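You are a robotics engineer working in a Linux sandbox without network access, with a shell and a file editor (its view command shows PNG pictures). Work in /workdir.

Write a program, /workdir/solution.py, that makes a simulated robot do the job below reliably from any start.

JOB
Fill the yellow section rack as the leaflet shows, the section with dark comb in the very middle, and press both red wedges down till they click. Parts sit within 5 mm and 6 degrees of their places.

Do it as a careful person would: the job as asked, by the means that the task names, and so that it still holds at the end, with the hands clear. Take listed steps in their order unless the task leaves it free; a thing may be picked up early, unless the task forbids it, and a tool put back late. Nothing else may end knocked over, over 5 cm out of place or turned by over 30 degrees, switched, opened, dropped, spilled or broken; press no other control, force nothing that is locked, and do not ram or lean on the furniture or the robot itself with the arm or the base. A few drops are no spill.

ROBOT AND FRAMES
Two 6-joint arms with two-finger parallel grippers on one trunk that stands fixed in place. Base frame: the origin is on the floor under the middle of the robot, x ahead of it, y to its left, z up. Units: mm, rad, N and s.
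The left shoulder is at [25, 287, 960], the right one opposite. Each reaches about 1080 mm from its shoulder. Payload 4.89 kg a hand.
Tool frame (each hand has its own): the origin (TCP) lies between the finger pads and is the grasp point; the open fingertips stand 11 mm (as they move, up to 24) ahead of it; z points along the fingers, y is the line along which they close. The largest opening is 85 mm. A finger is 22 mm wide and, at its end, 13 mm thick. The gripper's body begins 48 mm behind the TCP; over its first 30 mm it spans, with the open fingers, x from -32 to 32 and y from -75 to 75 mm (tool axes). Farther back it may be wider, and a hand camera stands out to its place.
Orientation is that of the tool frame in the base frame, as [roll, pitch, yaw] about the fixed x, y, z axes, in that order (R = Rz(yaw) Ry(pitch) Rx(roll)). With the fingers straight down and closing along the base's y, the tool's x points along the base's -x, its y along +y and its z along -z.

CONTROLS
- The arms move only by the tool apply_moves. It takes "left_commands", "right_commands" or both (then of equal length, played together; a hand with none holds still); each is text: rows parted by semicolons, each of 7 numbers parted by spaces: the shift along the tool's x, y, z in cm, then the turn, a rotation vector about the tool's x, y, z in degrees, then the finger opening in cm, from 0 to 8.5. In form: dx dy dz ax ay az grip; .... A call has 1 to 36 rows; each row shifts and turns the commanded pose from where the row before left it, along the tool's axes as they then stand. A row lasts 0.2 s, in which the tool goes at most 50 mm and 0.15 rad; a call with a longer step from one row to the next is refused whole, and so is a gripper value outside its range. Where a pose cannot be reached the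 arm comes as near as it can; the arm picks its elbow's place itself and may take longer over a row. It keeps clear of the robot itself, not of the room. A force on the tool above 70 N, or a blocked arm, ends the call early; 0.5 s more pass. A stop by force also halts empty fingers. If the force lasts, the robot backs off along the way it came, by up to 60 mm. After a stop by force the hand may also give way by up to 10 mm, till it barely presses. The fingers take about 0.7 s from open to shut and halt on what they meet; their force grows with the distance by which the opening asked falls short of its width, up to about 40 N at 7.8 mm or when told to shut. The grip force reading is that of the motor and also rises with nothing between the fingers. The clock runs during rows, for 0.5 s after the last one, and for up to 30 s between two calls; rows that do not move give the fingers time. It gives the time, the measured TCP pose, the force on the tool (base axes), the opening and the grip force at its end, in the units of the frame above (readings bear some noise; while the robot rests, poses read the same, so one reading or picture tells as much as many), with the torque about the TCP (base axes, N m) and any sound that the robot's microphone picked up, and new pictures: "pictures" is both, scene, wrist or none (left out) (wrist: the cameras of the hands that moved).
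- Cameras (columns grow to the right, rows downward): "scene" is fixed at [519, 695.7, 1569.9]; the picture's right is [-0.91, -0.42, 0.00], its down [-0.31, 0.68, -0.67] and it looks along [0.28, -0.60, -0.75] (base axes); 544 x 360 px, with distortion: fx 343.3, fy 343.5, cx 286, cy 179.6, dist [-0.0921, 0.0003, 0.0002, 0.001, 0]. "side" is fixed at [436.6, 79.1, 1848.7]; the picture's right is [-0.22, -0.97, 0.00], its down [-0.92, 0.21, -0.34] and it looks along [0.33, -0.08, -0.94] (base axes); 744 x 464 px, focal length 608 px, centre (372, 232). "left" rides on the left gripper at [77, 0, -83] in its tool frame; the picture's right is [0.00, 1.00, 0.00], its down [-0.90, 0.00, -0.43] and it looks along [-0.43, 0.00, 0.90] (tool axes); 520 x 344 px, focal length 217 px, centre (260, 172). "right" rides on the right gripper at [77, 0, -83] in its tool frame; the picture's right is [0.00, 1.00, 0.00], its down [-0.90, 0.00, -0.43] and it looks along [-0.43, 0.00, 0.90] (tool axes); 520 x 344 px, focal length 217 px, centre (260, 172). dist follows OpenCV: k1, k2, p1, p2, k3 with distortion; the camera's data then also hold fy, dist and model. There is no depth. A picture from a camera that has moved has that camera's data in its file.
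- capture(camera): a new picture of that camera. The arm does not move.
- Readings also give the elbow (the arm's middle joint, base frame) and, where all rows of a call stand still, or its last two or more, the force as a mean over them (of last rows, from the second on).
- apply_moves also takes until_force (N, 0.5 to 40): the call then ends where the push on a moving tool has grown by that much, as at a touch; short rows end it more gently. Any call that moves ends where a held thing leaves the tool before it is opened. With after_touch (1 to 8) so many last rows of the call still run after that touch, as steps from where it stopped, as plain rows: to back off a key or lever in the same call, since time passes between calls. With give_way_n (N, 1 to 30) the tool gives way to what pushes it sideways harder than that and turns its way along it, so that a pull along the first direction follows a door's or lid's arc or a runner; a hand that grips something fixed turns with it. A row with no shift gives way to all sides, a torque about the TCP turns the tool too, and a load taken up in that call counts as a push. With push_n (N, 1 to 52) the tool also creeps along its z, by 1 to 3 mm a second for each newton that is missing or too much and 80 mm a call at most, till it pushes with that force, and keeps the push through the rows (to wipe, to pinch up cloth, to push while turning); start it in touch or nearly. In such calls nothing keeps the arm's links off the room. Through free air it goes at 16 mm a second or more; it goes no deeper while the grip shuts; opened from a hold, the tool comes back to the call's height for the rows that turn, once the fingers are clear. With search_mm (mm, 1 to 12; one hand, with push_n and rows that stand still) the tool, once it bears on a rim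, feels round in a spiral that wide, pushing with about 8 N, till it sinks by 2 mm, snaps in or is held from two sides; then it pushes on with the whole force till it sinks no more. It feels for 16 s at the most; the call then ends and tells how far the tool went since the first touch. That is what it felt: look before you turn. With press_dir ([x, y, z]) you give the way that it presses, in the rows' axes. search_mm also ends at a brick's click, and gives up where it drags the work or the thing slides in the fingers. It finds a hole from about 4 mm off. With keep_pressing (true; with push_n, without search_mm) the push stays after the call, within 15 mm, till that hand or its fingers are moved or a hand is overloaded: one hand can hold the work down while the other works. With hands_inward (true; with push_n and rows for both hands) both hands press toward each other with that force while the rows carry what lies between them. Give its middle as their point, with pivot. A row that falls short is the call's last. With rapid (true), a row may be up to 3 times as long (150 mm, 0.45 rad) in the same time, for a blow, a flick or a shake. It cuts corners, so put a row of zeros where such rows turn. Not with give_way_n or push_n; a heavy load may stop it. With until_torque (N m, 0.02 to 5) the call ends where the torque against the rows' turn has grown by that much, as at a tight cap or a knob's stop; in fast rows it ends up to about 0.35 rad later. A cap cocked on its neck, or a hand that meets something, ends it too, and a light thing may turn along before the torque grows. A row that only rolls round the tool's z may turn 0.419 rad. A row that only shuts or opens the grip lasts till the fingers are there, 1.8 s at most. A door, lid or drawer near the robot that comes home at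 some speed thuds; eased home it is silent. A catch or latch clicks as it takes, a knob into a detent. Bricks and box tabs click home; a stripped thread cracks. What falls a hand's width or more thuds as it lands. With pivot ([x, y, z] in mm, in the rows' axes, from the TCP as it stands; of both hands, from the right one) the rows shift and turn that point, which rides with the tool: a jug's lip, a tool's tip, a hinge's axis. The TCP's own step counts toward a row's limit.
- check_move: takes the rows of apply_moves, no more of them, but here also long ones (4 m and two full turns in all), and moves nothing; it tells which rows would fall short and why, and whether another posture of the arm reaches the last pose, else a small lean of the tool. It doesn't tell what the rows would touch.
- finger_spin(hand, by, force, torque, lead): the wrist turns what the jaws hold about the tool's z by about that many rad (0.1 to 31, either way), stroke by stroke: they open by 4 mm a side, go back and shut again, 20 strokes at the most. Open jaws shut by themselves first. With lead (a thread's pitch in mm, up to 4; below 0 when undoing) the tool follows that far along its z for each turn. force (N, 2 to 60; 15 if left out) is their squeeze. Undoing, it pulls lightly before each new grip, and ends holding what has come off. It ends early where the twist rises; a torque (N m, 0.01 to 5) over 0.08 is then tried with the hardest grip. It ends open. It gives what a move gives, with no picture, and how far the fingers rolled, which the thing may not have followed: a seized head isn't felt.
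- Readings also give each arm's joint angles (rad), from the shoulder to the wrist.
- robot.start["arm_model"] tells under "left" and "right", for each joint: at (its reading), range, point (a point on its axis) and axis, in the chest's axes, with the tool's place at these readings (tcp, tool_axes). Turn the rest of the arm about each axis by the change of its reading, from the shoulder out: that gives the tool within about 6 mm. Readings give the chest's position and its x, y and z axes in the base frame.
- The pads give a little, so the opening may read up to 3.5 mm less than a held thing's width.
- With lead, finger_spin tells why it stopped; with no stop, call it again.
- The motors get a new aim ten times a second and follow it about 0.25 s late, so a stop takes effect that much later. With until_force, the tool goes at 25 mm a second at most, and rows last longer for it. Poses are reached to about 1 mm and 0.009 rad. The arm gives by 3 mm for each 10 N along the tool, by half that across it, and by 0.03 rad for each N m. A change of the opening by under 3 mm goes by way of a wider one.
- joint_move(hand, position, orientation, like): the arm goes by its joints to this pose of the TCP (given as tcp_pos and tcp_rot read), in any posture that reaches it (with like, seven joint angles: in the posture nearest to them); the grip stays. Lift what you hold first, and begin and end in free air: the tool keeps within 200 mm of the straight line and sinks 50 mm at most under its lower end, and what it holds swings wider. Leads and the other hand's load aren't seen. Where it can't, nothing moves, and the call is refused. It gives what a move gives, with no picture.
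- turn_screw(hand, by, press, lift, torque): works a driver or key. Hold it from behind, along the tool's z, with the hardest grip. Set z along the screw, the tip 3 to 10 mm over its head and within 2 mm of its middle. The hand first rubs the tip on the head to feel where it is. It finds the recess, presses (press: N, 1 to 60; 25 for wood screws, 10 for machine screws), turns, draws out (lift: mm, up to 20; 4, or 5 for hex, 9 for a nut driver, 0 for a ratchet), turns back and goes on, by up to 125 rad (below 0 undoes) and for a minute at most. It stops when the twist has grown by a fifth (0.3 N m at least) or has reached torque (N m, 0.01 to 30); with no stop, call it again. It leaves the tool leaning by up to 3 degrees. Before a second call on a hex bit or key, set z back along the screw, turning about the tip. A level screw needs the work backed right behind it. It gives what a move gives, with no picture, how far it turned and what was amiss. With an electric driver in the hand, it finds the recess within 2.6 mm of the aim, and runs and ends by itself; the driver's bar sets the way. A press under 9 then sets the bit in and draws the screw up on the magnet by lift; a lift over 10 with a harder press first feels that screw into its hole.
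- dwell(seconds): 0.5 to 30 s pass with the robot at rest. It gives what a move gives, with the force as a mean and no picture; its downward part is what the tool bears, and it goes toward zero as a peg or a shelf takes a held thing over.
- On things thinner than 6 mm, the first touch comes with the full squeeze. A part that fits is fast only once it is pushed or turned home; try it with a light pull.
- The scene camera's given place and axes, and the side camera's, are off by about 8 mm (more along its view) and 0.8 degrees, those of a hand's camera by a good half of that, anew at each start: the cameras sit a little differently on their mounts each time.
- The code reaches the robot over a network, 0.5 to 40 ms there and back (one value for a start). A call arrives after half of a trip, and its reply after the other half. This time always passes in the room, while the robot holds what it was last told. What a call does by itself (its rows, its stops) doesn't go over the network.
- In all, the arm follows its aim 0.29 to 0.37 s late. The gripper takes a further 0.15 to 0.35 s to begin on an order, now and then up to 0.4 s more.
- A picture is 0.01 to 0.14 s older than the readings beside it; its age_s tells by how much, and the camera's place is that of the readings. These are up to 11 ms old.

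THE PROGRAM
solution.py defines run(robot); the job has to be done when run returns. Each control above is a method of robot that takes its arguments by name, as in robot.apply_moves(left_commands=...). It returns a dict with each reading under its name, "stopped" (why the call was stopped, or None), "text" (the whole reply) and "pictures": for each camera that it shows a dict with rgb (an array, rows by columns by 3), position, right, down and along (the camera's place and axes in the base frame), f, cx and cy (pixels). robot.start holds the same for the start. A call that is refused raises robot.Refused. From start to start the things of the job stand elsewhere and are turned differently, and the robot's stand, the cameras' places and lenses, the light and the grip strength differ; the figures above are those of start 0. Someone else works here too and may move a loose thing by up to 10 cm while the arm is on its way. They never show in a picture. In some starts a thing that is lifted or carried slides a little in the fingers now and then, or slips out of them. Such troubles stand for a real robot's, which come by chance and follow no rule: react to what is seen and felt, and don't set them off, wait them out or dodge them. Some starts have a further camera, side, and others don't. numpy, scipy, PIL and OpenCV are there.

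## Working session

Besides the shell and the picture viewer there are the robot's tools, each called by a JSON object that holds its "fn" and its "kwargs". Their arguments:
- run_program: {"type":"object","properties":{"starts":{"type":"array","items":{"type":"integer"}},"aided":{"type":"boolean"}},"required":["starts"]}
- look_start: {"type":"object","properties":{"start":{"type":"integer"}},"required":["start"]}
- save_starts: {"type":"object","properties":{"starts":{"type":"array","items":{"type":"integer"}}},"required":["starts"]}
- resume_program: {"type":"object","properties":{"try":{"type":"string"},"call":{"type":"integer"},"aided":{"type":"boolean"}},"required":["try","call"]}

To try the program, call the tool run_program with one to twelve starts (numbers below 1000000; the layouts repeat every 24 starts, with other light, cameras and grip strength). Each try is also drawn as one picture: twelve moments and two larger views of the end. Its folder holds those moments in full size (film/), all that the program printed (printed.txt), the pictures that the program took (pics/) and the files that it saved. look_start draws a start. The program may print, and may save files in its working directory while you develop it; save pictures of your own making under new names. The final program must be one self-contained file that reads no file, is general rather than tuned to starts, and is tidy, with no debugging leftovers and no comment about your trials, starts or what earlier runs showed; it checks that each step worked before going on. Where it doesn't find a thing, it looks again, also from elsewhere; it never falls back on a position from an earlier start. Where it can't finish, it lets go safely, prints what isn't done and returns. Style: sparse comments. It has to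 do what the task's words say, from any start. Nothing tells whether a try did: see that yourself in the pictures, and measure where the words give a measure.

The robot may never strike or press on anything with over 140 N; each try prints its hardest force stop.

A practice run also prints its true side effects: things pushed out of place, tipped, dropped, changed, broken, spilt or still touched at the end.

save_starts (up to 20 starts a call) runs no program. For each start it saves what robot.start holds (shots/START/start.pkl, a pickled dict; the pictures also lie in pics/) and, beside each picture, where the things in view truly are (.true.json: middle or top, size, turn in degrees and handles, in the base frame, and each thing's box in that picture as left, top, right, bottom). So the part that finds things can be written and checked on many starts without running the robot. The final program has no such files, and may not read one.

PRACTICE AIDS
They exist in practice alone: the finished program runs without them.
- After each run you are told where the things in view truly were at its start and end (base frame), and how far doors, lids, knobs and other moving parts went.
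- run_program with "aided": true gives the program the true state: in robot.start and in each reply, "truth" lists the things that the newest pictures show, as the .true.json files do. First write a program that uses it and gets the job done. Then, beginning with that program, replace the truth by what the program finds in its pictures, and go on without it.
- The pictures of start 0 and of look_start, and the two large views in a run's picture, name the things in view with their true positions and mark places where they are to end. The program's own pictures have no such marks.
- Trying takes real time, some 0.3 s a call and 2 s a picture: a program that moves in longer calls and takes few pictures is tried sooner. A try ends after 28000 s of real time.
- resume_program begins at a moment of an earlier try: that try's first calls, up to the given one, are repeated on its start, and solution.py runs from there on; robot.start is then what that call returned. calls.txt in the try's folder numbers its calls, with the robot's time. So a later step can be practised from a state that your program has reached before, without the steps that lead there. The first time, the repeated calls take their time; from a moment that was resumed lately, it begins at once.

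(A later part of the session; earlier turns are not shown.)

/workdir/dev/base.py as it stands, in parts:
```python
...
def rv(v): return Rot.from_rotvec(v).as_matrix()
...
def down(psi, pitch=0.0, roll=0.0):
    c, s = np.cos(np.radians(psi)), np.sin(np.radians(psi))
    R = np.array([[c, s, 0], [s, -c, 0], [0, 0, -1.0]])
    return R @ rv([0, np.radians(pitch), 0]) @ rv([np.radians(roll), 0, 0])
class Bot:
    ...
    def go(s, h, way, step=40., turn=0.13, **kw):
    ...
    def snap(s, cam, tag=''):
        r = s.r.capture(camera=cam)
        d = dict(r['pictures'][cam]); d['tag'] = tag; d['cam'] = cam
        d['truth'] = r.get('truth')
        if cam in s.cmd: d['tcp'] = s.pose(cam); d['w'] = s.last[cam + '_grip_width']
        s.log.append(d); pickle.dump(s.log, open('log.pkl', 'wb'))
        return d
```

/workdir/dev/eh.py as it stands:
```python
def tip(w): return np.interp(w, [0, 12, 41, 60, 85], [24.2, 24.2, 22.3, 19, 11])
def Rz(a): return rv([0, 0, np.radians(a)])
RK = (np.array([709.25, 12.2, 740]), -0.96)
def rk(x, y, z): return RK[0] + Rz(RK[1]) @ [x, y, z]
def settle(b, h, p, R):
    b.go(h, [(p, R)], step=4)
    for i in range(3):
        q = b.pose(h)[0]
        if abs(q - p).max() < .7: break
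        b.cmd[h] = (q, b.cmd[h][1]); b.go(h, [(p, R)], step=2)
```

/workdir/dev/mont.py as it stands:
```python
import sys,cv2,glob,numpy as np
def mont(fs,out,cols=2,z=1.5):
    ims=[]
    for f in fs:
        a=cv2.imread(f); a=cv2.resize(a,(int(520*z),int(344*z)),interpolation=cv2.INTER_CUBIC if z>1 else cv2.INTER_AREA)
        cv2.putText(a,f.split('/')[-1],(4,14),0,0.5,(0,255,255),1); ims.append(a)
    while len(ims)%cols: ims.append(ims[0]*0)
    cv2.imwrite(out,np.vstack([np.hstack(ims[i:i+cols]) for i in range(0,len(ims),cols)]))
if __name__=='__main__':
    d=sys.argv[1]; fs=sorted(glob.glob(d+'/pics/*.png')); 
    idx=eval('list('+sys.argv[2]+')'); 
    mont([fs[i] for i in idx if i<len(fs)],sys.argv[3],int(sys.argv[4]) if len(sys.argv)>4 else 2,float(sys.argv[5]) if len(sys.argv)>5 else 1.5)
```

View /workdir/v/a.png

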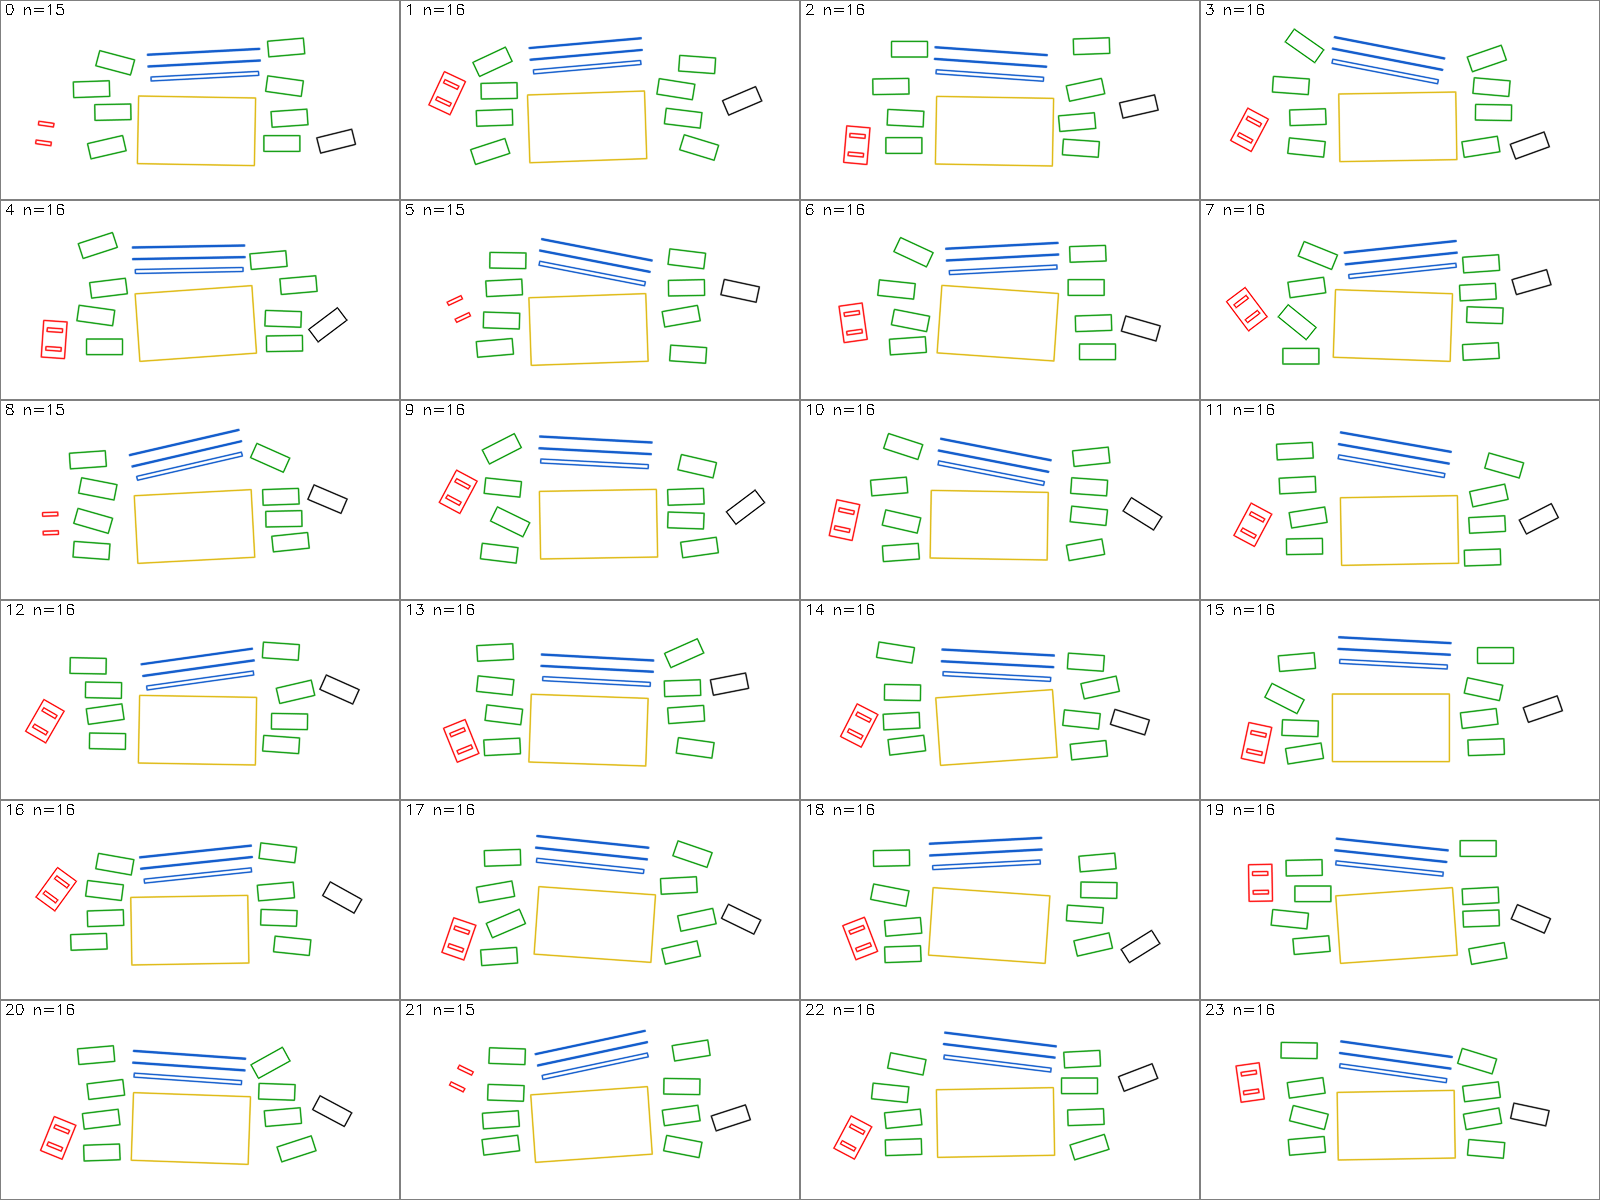

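```bash
cd /workdir; cat > dev/e7.py <<'E'
def section(b, h, x, y, a, xx, yy, side, pitch=0):
    sg = 1 if h == 'left' else -1
    R = down(a + 90 * sg, -pitch); z = 848 - 9 + tip(41)
    b.go(h, [([x-10, y, 940], R, 52), ([x, y, z + 25], R)])
    settle(b, h, np.array([x, y, z]), R)
    b.go(h, [(None, None, 0)])
    b.go(h, [([x, y, z + 10], R)], step=5); b.go(h, [([x-20, y, z + 130], R)])
    R = down(RK[1] + 90 * sg, -pitch); dz = z - 740
    b.go(h, [(rk(xx-5, yy + side, dz + 130), R)]); b.snap(h, 'hold')
    if side * yy > 0:
        b.go(h, [(rk(xx-5, yy + side, dz + 106), R)], step=4, until_force=3)
        settle(b, h, rk(xx-5, yy, dz + 106), R); side = 0
    b.go(h, [(rk(xx-5, yy + side, dz + 19), R)], step=4, until_force=3)
    settle(b, h, rk(xx, yy, dz + 18.5), R)
    b.go(h, [(None, None, 52)])
    b.go(h, [(rk(xx, yy, dz + 70), R)]); b.snap(h)
def run(robot):
    b = Bot(robot)
    b.go('left', [([620, 400, 1020], down(180))])
    section(b, 'right', 747, -267, 4, 13.2, -109.3, 4)
    section(b, 'right', 678, -407, 14, 13.2, -.8, 4)
    b.go('right', [([560, -380, 1050], down(180))])
    section(b, 'left', 834, 327, 2, 13.2, 108.4, 4)
    b.go('left', [([720, 10, 930], down(180,15))]); b.snap('left')
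    b.go('left', [([620, 400, 1020], down(180))])
    b.go('right', [([720, 10, 930], down(180,15))]); b.snap('right')
    b.go('right', [([560, -380, 1050], down(180))])
E
cat dev/base.py dev/eh.py dev/e7.py > solution.py
```

```text
(no output)
```

{"fn": "resume_program", "kwargs": {"try": "runs/009_start0", "call": 104, "aided": true}}

```text
start 0: the program ran to its end; ended at 239 s after 54 calls; force stops 0; side effects: none; picture: runs/010_start0/film.png
truly, at the start (base frame, mm): section rack middle [709.0, 12.0, 789.0], turned -91.0 degrees; new section middle [660.0, 281.0, 794.0], turned -77.0 degrees; new section middle [765.0, 263.0, 794.0], turned -89.0 degrees; new section middle [834.0, 327.0, 794.0], turned -88.0 degrees; new section middle [913.0, 256.0, 794.0], turned -105.0 degrees; bait section middle [678.0, -407.0, 794.0], turned -76.0 degrees; new section middle [671.0, -244.0, 794.0], turned -90.0 degrees; new section middle [747.0, -267.0, 794.0], turned -86.0 degrees; new section middle [843.0, -252.0, 794.0], turned -98.0 degrees; new section middle [959.0, -257.0, 794.0], turned -85.0 degrees; slotted separator middle [911.0, -11.0, 790.0], turned -87.0 degrees; slotted separator middle [946.0, -9.0, 790.0], turned -87.0 degrees; follower board middle [873.0, -13.0, 791.0], turned -87.0 degrees; wedge middle [673.0, 471.0, 794.0], turned -98.0 degrees; wedge middle [729.0, 463.0, 794.0], turned -98.0 degrees
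truly, at the end (base frame, mm): section rack middle [709.0, 12.0, 789.0], turned -91.0 degrees; new section middle [776.0, 121.0, 802.0], turned -91.0 degrees; new section middle [775.0, 12.0, 802.0], turned -91.0 degrees; new section middle [724.0, 121.0, 802.0], turned -91.0 degrees; new section middle [913.0, 256.0, 794.0], turned -105.0 degrees; bait section middle [723.0, 13.0, 802.0], turned -91.0 degrees; new section middle [773.0, -97.0, 802.0], turned -91.0 degrees; new section middle [720.0, -97.0, 802.0], turned -91.0 degrees; new section middle [843.0, -252.0, 794.0], turned -98.0 degrees; new section middle [959.0, -257.0, 794.0], turned -85.0 degrees; slotted separator middle [748.0, 14.0, 793.0], turned -91.0 degrees; slotted separator middle [944.0, -9.0, 790.0], turned -87.0 degrees; follower board middle [872.0, -13.0, 791.0], turned -87.0 degrees; wedge middle [673.0, 471.0, 794.0], turned -98.0 degrees; wedge middle [729.0, 463.0, 794.0], turned -98.0 degrees; wedge block middle [701.0, 467.0, 765.0], turned -98.0 degrees
4 0.0 t 198.4 
left go [834.  327.  886.3] err [ 1.  -2.4 -0.9] [-0.12  0.09  0.19] F [-0.4, 0.7, 0.1] M [0.01, 0.01, -0.02] w 52.0 0.1 t 201.9 
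left go [834.  327.  861.3] err [-0.3 -3.  -1.3] [-0.12  0.03  0.19] F [-0.7, -0.7, 0.3] M [0.0, 0.0, 0.0] w 52.0 0.1 t 204.1 
left go [834.  327.  861.3] err [0.1 0.  0.1] [-0.12  0.03  0.19] F [-0.5, -0.1, 0.5] M [0.05, -0.02, 0.0] w 52.0 0.1 t 205.2 
left go [834.  327.  861.3] err [0.  0.  0.3] [-0.12  0.03  0.13] F [0.0, 0.7, -0.8] M [0.03, -0.01, -0.02] w 42.9 39.5 t 207.4 
left go [834.  327.  871.3] err [ 0.4  1.3 -0.5] [-0.12  0.03  0.13] F [1.3, -0.4, 0.3] M [0.03, -0.01, -0.02] w 42.9 39.5 t 208.5 
left go [814.  327.  991.3] err [ 0.5  0.  -0.9] [-0.12  0.03  0.13] F [-0.3, -0.6, -0.4] M [0.02, 0.02, 0.0] w 42.9 39.8 t 210.0 
left go [719.3 124.4 991.3] err [ 0.17  2.45 -0.9 ] [-0.17  0.21  0.05] F [0.5, -0.4, -0.4] M [-0.04, 0.01, 0.03] w 42.9 39.5 t 211.9 
left go [719.3 124.4 967.3] err [0.87 0.35 0.3 ] [-0.   -0.21  0.05] F [-0.7, 0.4, 0.5] M [-0.02, -0.05, 0.01] w 42.9 39.7 t 213.9 
left go [719.3 120.4 967.3] err [ 0.93 -0.05 -0.1 ] [-0.   -0.21  0.05] F [0.6, 0.3, 0.2] M [-0.01, 0.0, 0.0] w 42.9 39.6 t 214.8 
left go [719.3 120.4 967.3] err [ 0.23 -0.45  0.7 ] [ 0.11 -0.21  0.05] F [-1.0, -1.0, -0.1] M [0.03, 0.01, -0.02] w 42.9 39.1 t 215.7 
left go [719.3 120.4 967.3] err [ 0.33  0.35 -0.4 ] [-0.   -0.21  0.05] F [-0.4, 0.4, 0.0] M [0.01, -0.03, 0.03] w 42.9 40.1 t 216.6 
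left go [719.3 120.4 880.3] err [-1.07  0.05 -1.1 ] [-0.   -0.21  0.05] F [-0.1, 0.6, -1.0] M [0.02, 0.01, 0.01] w 42.9 39.3 t 221.7 
left go [724.3 120.4 879.8] err [-0.26  0.54 -0.1 ] [-0.   -0.21  0.05] F [0.1, -0.7, -0.4] M [0.01, -0.04, 0.02] w 42.9 40.2 t 222.8 
left go [724.3 120.4 879.8] err [-0.36  0.44 -0.1 ] [-0.   -0.21  0.05] F [-0.7, -0.1, 0.5] M [0.0, 0.0, -0.01] w 52.5 0.0 t 224.3 
left go [724.3 120.4 931.3] err [-0.36  0.54  0.  ] [-0.   -0.21  0.05] F [0.7, 0.1, -0.6] M [0.01, -0.02, 0.0] w 52.5 0.1 t 225.4 
left go [720.  10. 930.] err [-0.9  1.2 -1. ] [-0.03 -0.1  -0.08] F [0.4, -0.5, -0.3] M [0.01, 0.01, -0.01] w 52.5 0.0 t 228.8 
left go [ 620.  400. 1020.] err [-2.4  0.7 -1.5] [-0.21  0.   -0.09] F [0.5, 0.4, 0.8] M [-0.03, -0.01, -0.02] w 52.5 0.1 t 231.7 
right go [720.  10. 930.] err [ 0.6 -1.5  2.7] [0.03 0.13 0.31] F [0.4, 0.7, 0.0] M [0.03, 0.01, 0.04] w 52.4 0.0 t 235.6 
right go [ 560. -380. 1050.] err [ 1.8 -2.3  3.2] [0.09 0.17 0.32] F [0.1, 0.1, -0.7] M [0.01, 0.03, 0.0] w 52.4 0.0 t 239.5
```

```bash
cd /workdir; python3 dev/mont.py runs/010_start0 "range(0,8)" v/a.png 2 1.4; grep -c . runs/010_start0/calls.txt; tail -1 runs/010_start0/calls.txt
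```

```text
158
158 239.5 s apply_moves
```

View /workdir/v/a.png

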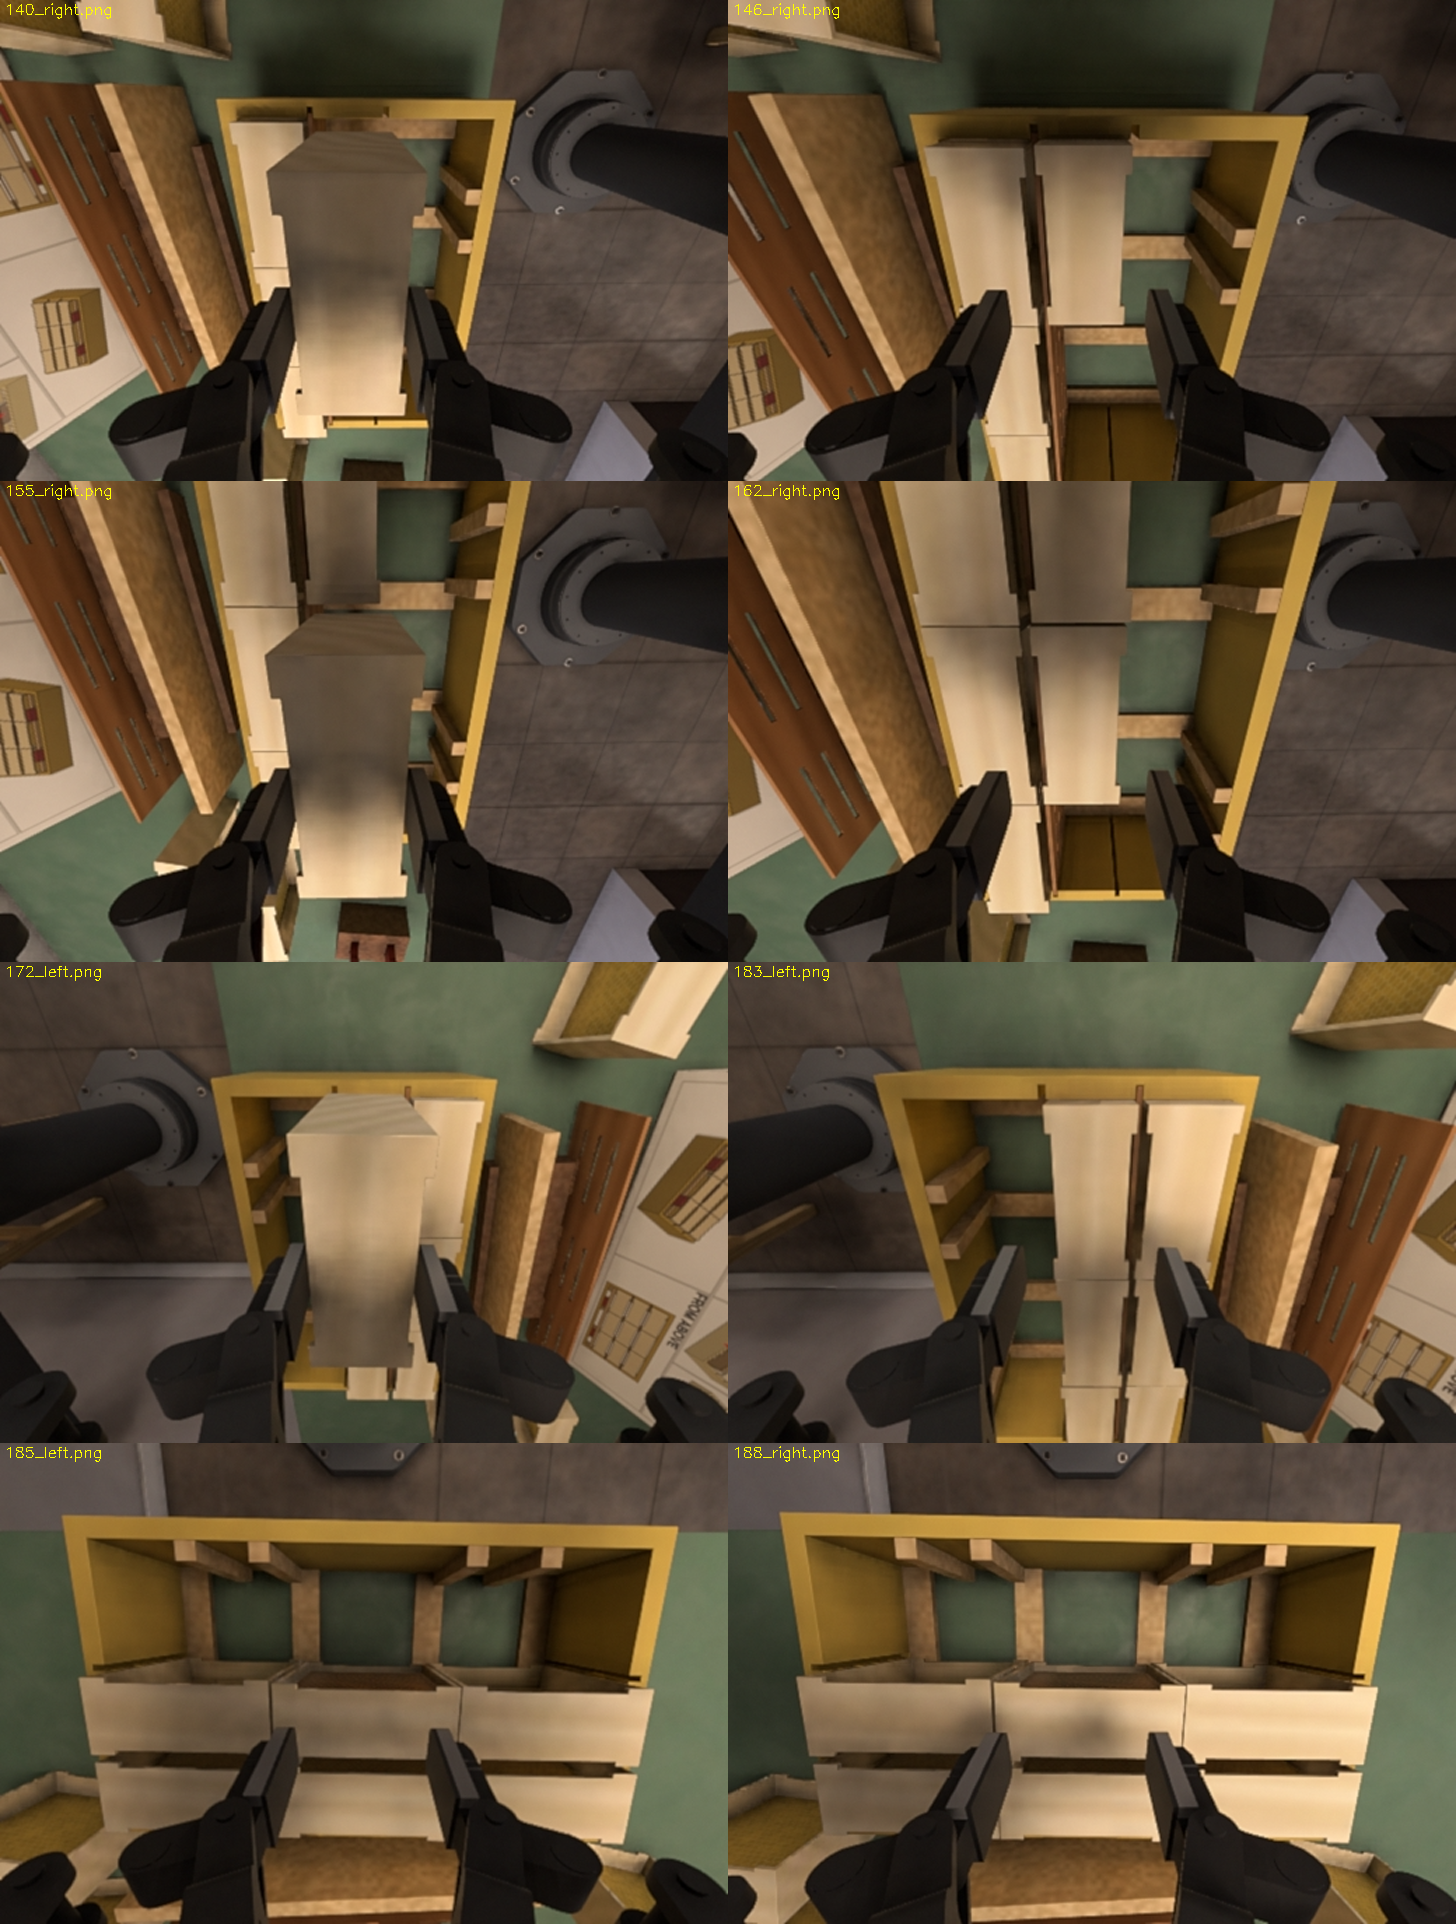

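```bash
cd /workdir; python3 - <<'E'
s=open('dev/e7.py').read()
s=s[:s.index('def run(robot)')]
s+='''
def run(robot):
    b = Bot(robot)
    h = 'left'; a = 3.0; th = 25
    R = down(a + 270, th); u = Rz(a) @ [0, 1, 0]
    c = np.array([944, -9, 835.]); p = c + 50 * u + [0, 0, 6]
    b.go(h, [([760, 200, 1000], down(200)), (p + [-20, 0, 60], R, 20), (p + [0, 0, 30], R)]); b.snap(h)
    settle(b, h, p, R)
    b.go(h, [(None, None, 0)])
    b.go(h, [(p + [0, 0, 25], R)], step=4, until_force=6)
    b.go(h, [(p + [-15, 0, 100], R), (p + [-60, 0, 125], R)])
    def pose(x, zA, tilt, yaw):
        Rw = Rz(yaw) @ rv([np.radians(tilt), 0, 0])
        A = np.array([0, -168.5, 0]); g = np.array([0, 50, 95.])
        return rk(*(np.array([x, -168.5, 98 + zA]) + Rw @ (g - A))), Rz(RK[1]) @ Rw @ down(270, th)
    b.go(h, [pose(-17, 24, 0, 0)])
    b.go('right', [([600, -140, 1000], down(200, -45), 85)]); b.snap('right')
    settle(b, h, *pose(-16, 4, 1.5, 0)); b.snap('right')
    for z in (0, -2, -3): b.go(h, [pose(-16, z, 1.5, 0)], step=1)
    for x in np.arange(-15, -11.9, 1): b.go(h, [pose(x, -3, 1.5, 0)], step=.5)
    b.go(h, [pose(-13.5, -3, 1.5, 0)], step=.5)
    b.snap('right')
    for z in (-6, -8, -10, -12): b.go(h, [pose(-13.5, z, 1.5, 0)], step=1)
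    b.go(h, [pose(-13.5, -15, 0, 0)], step=2, until_force=4)
    b.go(h, [pose(-13.5, -48, 0, 0)], step=4, until_force=4)
    b.snap('right')
    b.go(h, [(None, None, 12)])
    b.snap('right')
    b.go(h, [pose(-13.5, 40, 0, 0)])
    b.go('right', [([560, -380, 1050], down(180))])
    b.go(h, [([760, 200, 1000], down(200))])
    section(b, 'left', 913, 256, -15, -39.3, 109.3, -4)
    b.go('left', [([620, 400, 1020], down(180))])
    section(b, 'right', 843, -252, -8, -39.3, .8, -4)
    section(b, 'right', 959, -257, 5, -39.3, -108.4, -4)
    b.go('right', [([720, 10, 930], down(180,15))]); b.snap('right')
    b.go('right', [([560, -380, 1050], down(180))])
'''
open('dev/e8.py','w').write(s)
E
cat dev/base.py dev/eh.py dev/e8.py > solution.py
```

```text
(no output)
```

{"fn": "resume_program", "kwargs": {"try": "runs/010_start0", "call": 158, "aided": true}}

```text
start 0: the program ran to its end; ended at 400 s after 91 calls; force stops 4, the hardest at 77 N; side effects: rack section4 on the floor; picture: runs/011_start0/film.png
truly, at the start (base frame, mm): section rack middle [709.0, 12.0, 789.0], turned -91.0 degrees; new section middle [660.0, 281.0, 794.0], turned -77.0 degrees; new section middle [765.0, 263.0, 794.0], turned -89.0 degrees; new section middle [834.0, 327.0, 794.0], turned -88.0 degrees; new section middle [913.0, 256.0, 794.0], turned -105.0 degrees; bait section middle [678.0, -407.0, 794.0], turned -76.0 degrees; new section middle [671.0, -244.0, 794.0], turned -90.0 degrees; new section middle [747.0, -267.0, 794.0], turned -86.0 degrees; new section middle [843.0, -252.0, 794.0], turned -98.0 degrees; new section middle [959.0, -257.0, 794.0], turned -85.0 degrees; slotted separator middle [911.0, -11.0, 790.0], turned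 -87.0 degrees; slotted separator middle [946.0, -9.0, 790.0], turned -87.0 degrees; follower board middle [873.0, -13.0, 791.0], turned -87.0 degrees; wedge middle [673.0, 471.0, 794.0], turned -98.0 degrees; wedge middle [729.0, 463.0, 794.0], turned -98.0 degrees
truly, at the end (base frame, mm): section rack middle [656.0, 131.0, 789.0], turned -95.0 degrees; new section middle [730.0, 232.0, 802.0], turned -95.0 degrees; new section middle [722.0, 124.0, 802.0], turned -95.0 degrees; new section middle [679.0, 238.0, 802.0], turned -95.0 degrees; new section middle [375.0, 1062.0, 23.0], turned -154.0 degrees; bait section middle [671.0, 131.0, 802.0], turned -94.0 degrees; new section middle [713.0, 16.0, 802.0], turned -95.0 degrees; new section middle [662.0, 22.0, 802.0], turned -95.0 degrees; new section middle [608.0, 22.0, 870.0], turned -95.0 degrees; new section middle [672.0, -121.0, 794.0], turned -97.0 degrees; slotted separator middle [695.0, 128.0, 793.0], turned -95.0 degrees; slotted separator middle [613.0, 148.0, 820.0], turned -94.0 degrees; follower board middle [870.0, 22.0, 791.0], turned -88.0 degrees; wedge middle [673.0, 471.0, 794.0], turned -98.0 degrees; wedge middle [729.0, 463.0, 794.0], turned -98.0 degrees; wedge block middle [701.0, 467.0, 765.0], turned -98.0 degrees
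] w 52.4 0.1 t 369.0 
right go [ 959.  -257.   861.3] err [0.4 1.  0.1] [ 0.26 -0.3   0.03] F [-0.4, -0.5, -0.4] M [0.01, 0.01, 0.01] w 52.4 0.1 t 369.9 
right go [ 959.  -257.   861.3] err [0.2 1.  0.2] [ 0.26 -0.3   0.03] F [0.6, 0.1, -0.6] M [-0.01, -0.01, -0.01] w 42.7 39.6 t 371.9 
right go [ 959.  -257.   871.3] err [-0.5  0.9  0.2] [ 0.26 -0.3   0.03] F [0.5, 0.3, 0.3] M [-0.05, 0.01, 0.01] w 42.7 39.7 t 373.0 
right go [ 939.  -257.   991.3] err [ 10.4  -0.1 -70.7] [ 0.34 -0.58  0.03] F [0.2, 0.0, -0.5] M [0.01, 0.01, 0.02] w 42.7 39.4 t 374.1 
right go [663.1 -99.4 991.3] err [  9.83  -0.56 -72.9 ] [-0.31 -1.   -0.54] F [2.1, -4.3, 2.4] M [-0.22, -0.25, -0.22] w 42.9 39.7 t 376.6 
right go [663.1 -99.4 967.3] err [  9.03   0.24 -58.2 ] [-0.13 -0.6  -0.14] F [-0.2, -1.2, 0.2] M [-0.05, 0.04, 0.01] w 42.9 40.2 t 378.1 stopped in row 5 (right hand): the force on the tool changed by as much as was asked; the commanded pose now lies on the row's line, as far along as the tool got
right go [663.1 -95.4 967.3] err [0.46 0.24 1.3 ] [ 0.23  0.03 -0.14] F [0.2, -0.4, -0.7] M [-0.03, -0.02, 0.0] w 42.9 39.1 t 381.8 
right go [663.1 -95.4 967.3] err [0.46 0.24 0.2 ] [ 0.23  0.03 -0.14] F [0.4, 0.1, -0.6] M [0.0, 0.06, -0.02] w 42.9 40.1 t 382.7 
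right go [663.1 -95.4 880.3] err [ 0.36 -0.46 41.8 ] [ 0.23  0.03 -0.14] F [-0.9, -0.2, -0.2] M [-0.03, 0.0, 0.02] w 42.9 40.0 t 386.0 stopped in row 14 (right hand): the force on the tool changed by as much as was asked; the commanded pose now lies on the row's line, as far along as the tool got
right go [668.1 -95.5 879.8] err [-0.34 -0.37  1.5 ] [-0.   -0.09 -0.03] F [-0.8, -4.3, 2.2] M [-0.06, -0.06, -0.04] w 42.9 39.5 t 388.9 
right go [668.1 -95.5 879.8] err [ 0.76 -0.47 -0.4 ] [-0.   -0.09 -0.03] F [-0.6, -3.8, 1.9] M [-0.06, -0.05, -0.11] w 42.9 40.2 t 389.8 
right go [668.1 -95.5 879.8] err [ 0.56 -0.17 -0.4 ] [-0.   -0.21 -0.25] F [0.2, -4.2, 2.4] M [-0.11, -0.09, -0.12] w 42.9 40.0 t 390.7 
right go [668.1 -95.5 879.8] err [ 0.46 -0.17 -0.3 ] [-0.12 -0.2  -0.25] F [-1.0, 0.6, -0.1] M [-0.02, 0.02, 0.02] w 52.5 0.0 t 392.4 
right go [668.1 -95.5 931.3] err [ 0.06  0.63 -1.7 ] [-0.12 -0.2   0.26] F [-0.5, 0.0, 0.3] M [-0.01, -0.02, 0.01] w 52.8 0.1 t 393.6 
right go [720.  10. 930.] err [-1.7  1.8 -0.3] [0.09 0.01 0.3 ] F [0.0, -0.8, -0.7] M [-0.02, 0.03, 0.02] w 52.7 0.1 t 396.9 
right go [ 560. -380. 1050.] err [ 0.6  0.1 -2.6] [0.32 0.12 0.26] F [-0.7, -0.4, -0.2] M [0.02, 0.03, -0.01] w 52.7 0.0 t 399.9
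```

```bash
cd /workdir; head -32 runs/011_start0/printed.txt | cut -c1-170; python3 dev/mont.py runs/011_start0 "[1,2,3,4,5,12]" v/a.png 2 1.4; tail -1 runs/011_start0/calls.txt
```

```text
left go [941.4  40.9 871. ] err [-1.28  0.47  6.4 ] [ 0.04 -0.34 -0.27] F [-0.2, -0.6, 0.1] M [-0.01, 0.0, -0.02] w 19.5 0.0 t 242.0 
left go [941.4  40.9 841. ] err [-3.08  1.07  6.3 ] [ 0.04 -0.34 -0.33] F [1.0, -0.1, -0.3] M [0.03, -0.01, -0.02] w 19.5 0.1 t 244.4 
left go [941.4  40.9 841. ] err [ 0.32 -0.23  0.1 ] [ 0.03 -0.29 -0.36] F [0.4, 0.2, 0.8] M [-0.02, 0.0, 0.0] w 19.5 0.0 t 245.9 
left go [941.4  40.9 841. ] err [ 0.32 -0.23  0.3 ] [-0.02 -0.34  0.13] F [0.8, -0.3, 0.2] M [0.05, 0.0, 0.02] w 2.9 34.9 t 247.2 
left go [941.4  40.9 866. ] err [ 0.92 -0.23 -0.4 ] [ 0.09 -0.34  0.13] F [1.1, 0.9, -0.4] M [0.07, 0.03, 0.0] w 2.9 34.5 t 249.3 
left go [881.4  40.9 966. ] err [-0.58 -1.03 -1.8 ] [ 0.09 -0.34  0.13] F [-0.4, -0.6, 0.0] M [0.05, 0.02, 0.0] w 2.9 34.6 t 250.8 
left go [693.1  62.5 957. ] err [-0.79  1.02 -1.  ] [-0.11 -0.55 -0.06] F [0.3, -0.5, -0.5] M [0.07, -0.02, -0.03] w 2.9 34.7 t 252.7 
right go [ 600. -140. 1000.] err [ 1.   0.  -0.7] [-0.13  0.28 -0.22] F [-0.6, 0.1, 1.1] M [0.02, 0.03, 0.01] w 85.2 0.0 t 254.8 
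left go [694.   59.9 942.7] err [-0.55  0.   -1.79] [-0.29 -0.45 -0.17] F [1.2, -0.2, -1.0] M [0.04, -0.03, 0.05] w 2.9 34.6 t 256.3 
left go [694.   59.9 942.7] err [-0.65  0.3  -0.09] [-0.29 -0.55 -0.13] F [0.0, 0.5, -0.9] M [0.03, 0.02, 0.0] w 2.9 34.6 t 257.2 
left go [694.   59.9 938.7] err [0.45 0.2  0.31] [-0.29 -0.45 -0.17] F [-0.2, -0.6, 0.0] M [0.04, 0.03, -0.02] w 2.9 34.0 t 258.8 
left go [694.   59.9 936.7] err [ 0.25 -0.2   0.61] [-0.4  -0.55 -0.13] F [-0.6, 0.2, 0.1] M [-0.06, 0.06, 0.0] w 2.9 35.0 t 259.9 
left go [694.   59.9 935.7] err [ 0.25 -0.1   1.11] [-0.51 -0.28 -0.13] F [0.3, -0.5, 0.8] M [-0.33, -0.02, 0.0] w 2.9 34.2 t 260.8 
left go [695.   59.9 935.7] err [0.15 0.32 0.21] [-0.68 -0.28 -0.18] F [-0.7, 0.0, 1.6] M [-0.38, 0.03, -0.02] w 2.9 34.2 t 261.9 
left go [696.   59.9 935.7] err [-0.85  0.23  0.61] [-0.51 -0.28 -0.18] F [-0.4, 0.8, 1.1] M [-0.34, 0.03, -0.02] w 2.9 34.6 t 263.2 
left go [697.   59.8 935.7] err [-0.45  0.35  0.31] [-0.63 -0.18 -0.4 ] F [-1.0, -1.0, 1.4] M [-0.37, 0.07, -0.1] w 2.9 34.9 t 264.3 
left go [698.   59.8 935.7] err [-0.75  0.47  0.61] [-0.51 -0.18 -0.23] F [-0.4, 0.2, 1.7] M [-0.31, 0.04, -0.08] w 2.9 34.4 t 265.4 
left go [696.5  59.9 935.7] err [-0.25 -0.16 -0.29] [ 0.06 -0.3  -0.13] F [0.5, 0.5, -1.3] M [0.04, 0.0, 0.02] w 2.9 34.6 t 266.8 
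left go [696.5  59.9 932.7] err [0.35 0.14 0.51] [ 0.   -0.29 -0.13] F [-0.2, -0.4, -0.9] M [0.02, 0.04, 0.0] w 2.9 34.7 t 268.1 
left go [696.5  59.9 930.7] err [ 0.45  0.24 -0.09] [ 0.   -0.29 -0.13] F [-0.8, 0.0, -1.0] M [0.0, -0.02, -0.01] w 2.9 34.5 t 269.2 
left go [696.5  59.9 928.7] err [0.25 0.34 1.31] [ 0.29 -0.46 -0.12] F [-0.2, -0.9, 3.2] M [0.28, 0.05, 0.02] w 2.9 34.8 t 270.3 
left go [696.5  59.9 926.7] err [-0.45 -0.26  1.71] [ 0.28 -0.67 -0.14] F [0.1, -0.8, 3.0] M [0.29, -0.03, -0.04] w 2.9 34.9 t 271.4 
left go [696.6  62.4 918. ] err [-0.09 -0.12  1.1 ] [ 0.41 -0.66 -0.24] F [-0.1, -1.4, 3.1] M [0.31, 0.03, 0.03] w 2.9 34.6 t 273.1 
left go [696.6  62.4 885. ] err [ 0.51 -0.82  9.9 ] [-0.11 -0.55 -0.4 ] F [0.7, 0.1, 0.6] M [-0.03, -0.01, -0.03] w 2.9 34.4 t 275.5 stopped in row 9 (left hand): the for
left go [697.1  61.6 894.9] err [-0.4  1.   0. ] [-0.    0.    0.52] F [0.1, -0.8, -0.6] M [-0.03, -0.01, 0.01] w 12.3 0.0 t 276.8 
left go [696.6  62.4 973. ] err [-0.39  1.78  1.5 ] [0.08 0.08 0.22] F [-0.7, -0.4, 0.5] M [0.0, 0.0, 0.04] w 12.3 0.0 t 277.9 
right go [ 560. -380. 1050.] err [ 1.7  0.1 -0.6] [ 0.09 -0.   -0.09] F [-0.7, -0.2, 0.5] M [0.0, -0.02, -0.02] w 85.2 0.0 t 280.1 
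left go [ 760.  200. 1000.] err [-0.4  1.5  1.3] [0.01 0.25 0.32] F [-0.4, -0.4, 0.7] M [0.03, 0.0, 0.0] w 12.3 0.1 t 282.9 
left go [913.  256.  886.3] err [-1.   2.8 -0.7] [-0.06  0.23  0.4 ] F [-0.3, -0.6, -0.5] M [0.01, -0.01, -0.01] w 51.6 0.0 t 287.4 
left go [913.  256.  861.3] err [-1.3  1.9  0.6] [-0.06  0.23  0.52] F [0.3, -0.1, 0.1] M [-0.03, -0.03, 0.01] w 51.6 0.1 t 289.5 
left go [913.  256.  861.3] err [-0.4  0.6 -0.5] [-0.06  0.23  0.52] F [-0.1, 1.0, -0.3] M [0.04, 0.01, 0.02] w 51.6 0.0 t 290.6 
left go [913.  256.  861.3] err [-0.5  0.5 -0.4] [-0.06  0.23  0.52] F [0.3, 0.3, 0.2] M [-0.01, 0.02, -0.01] w 42.7 39.8 t 292.6 
249 399.9 s apply_moves
```

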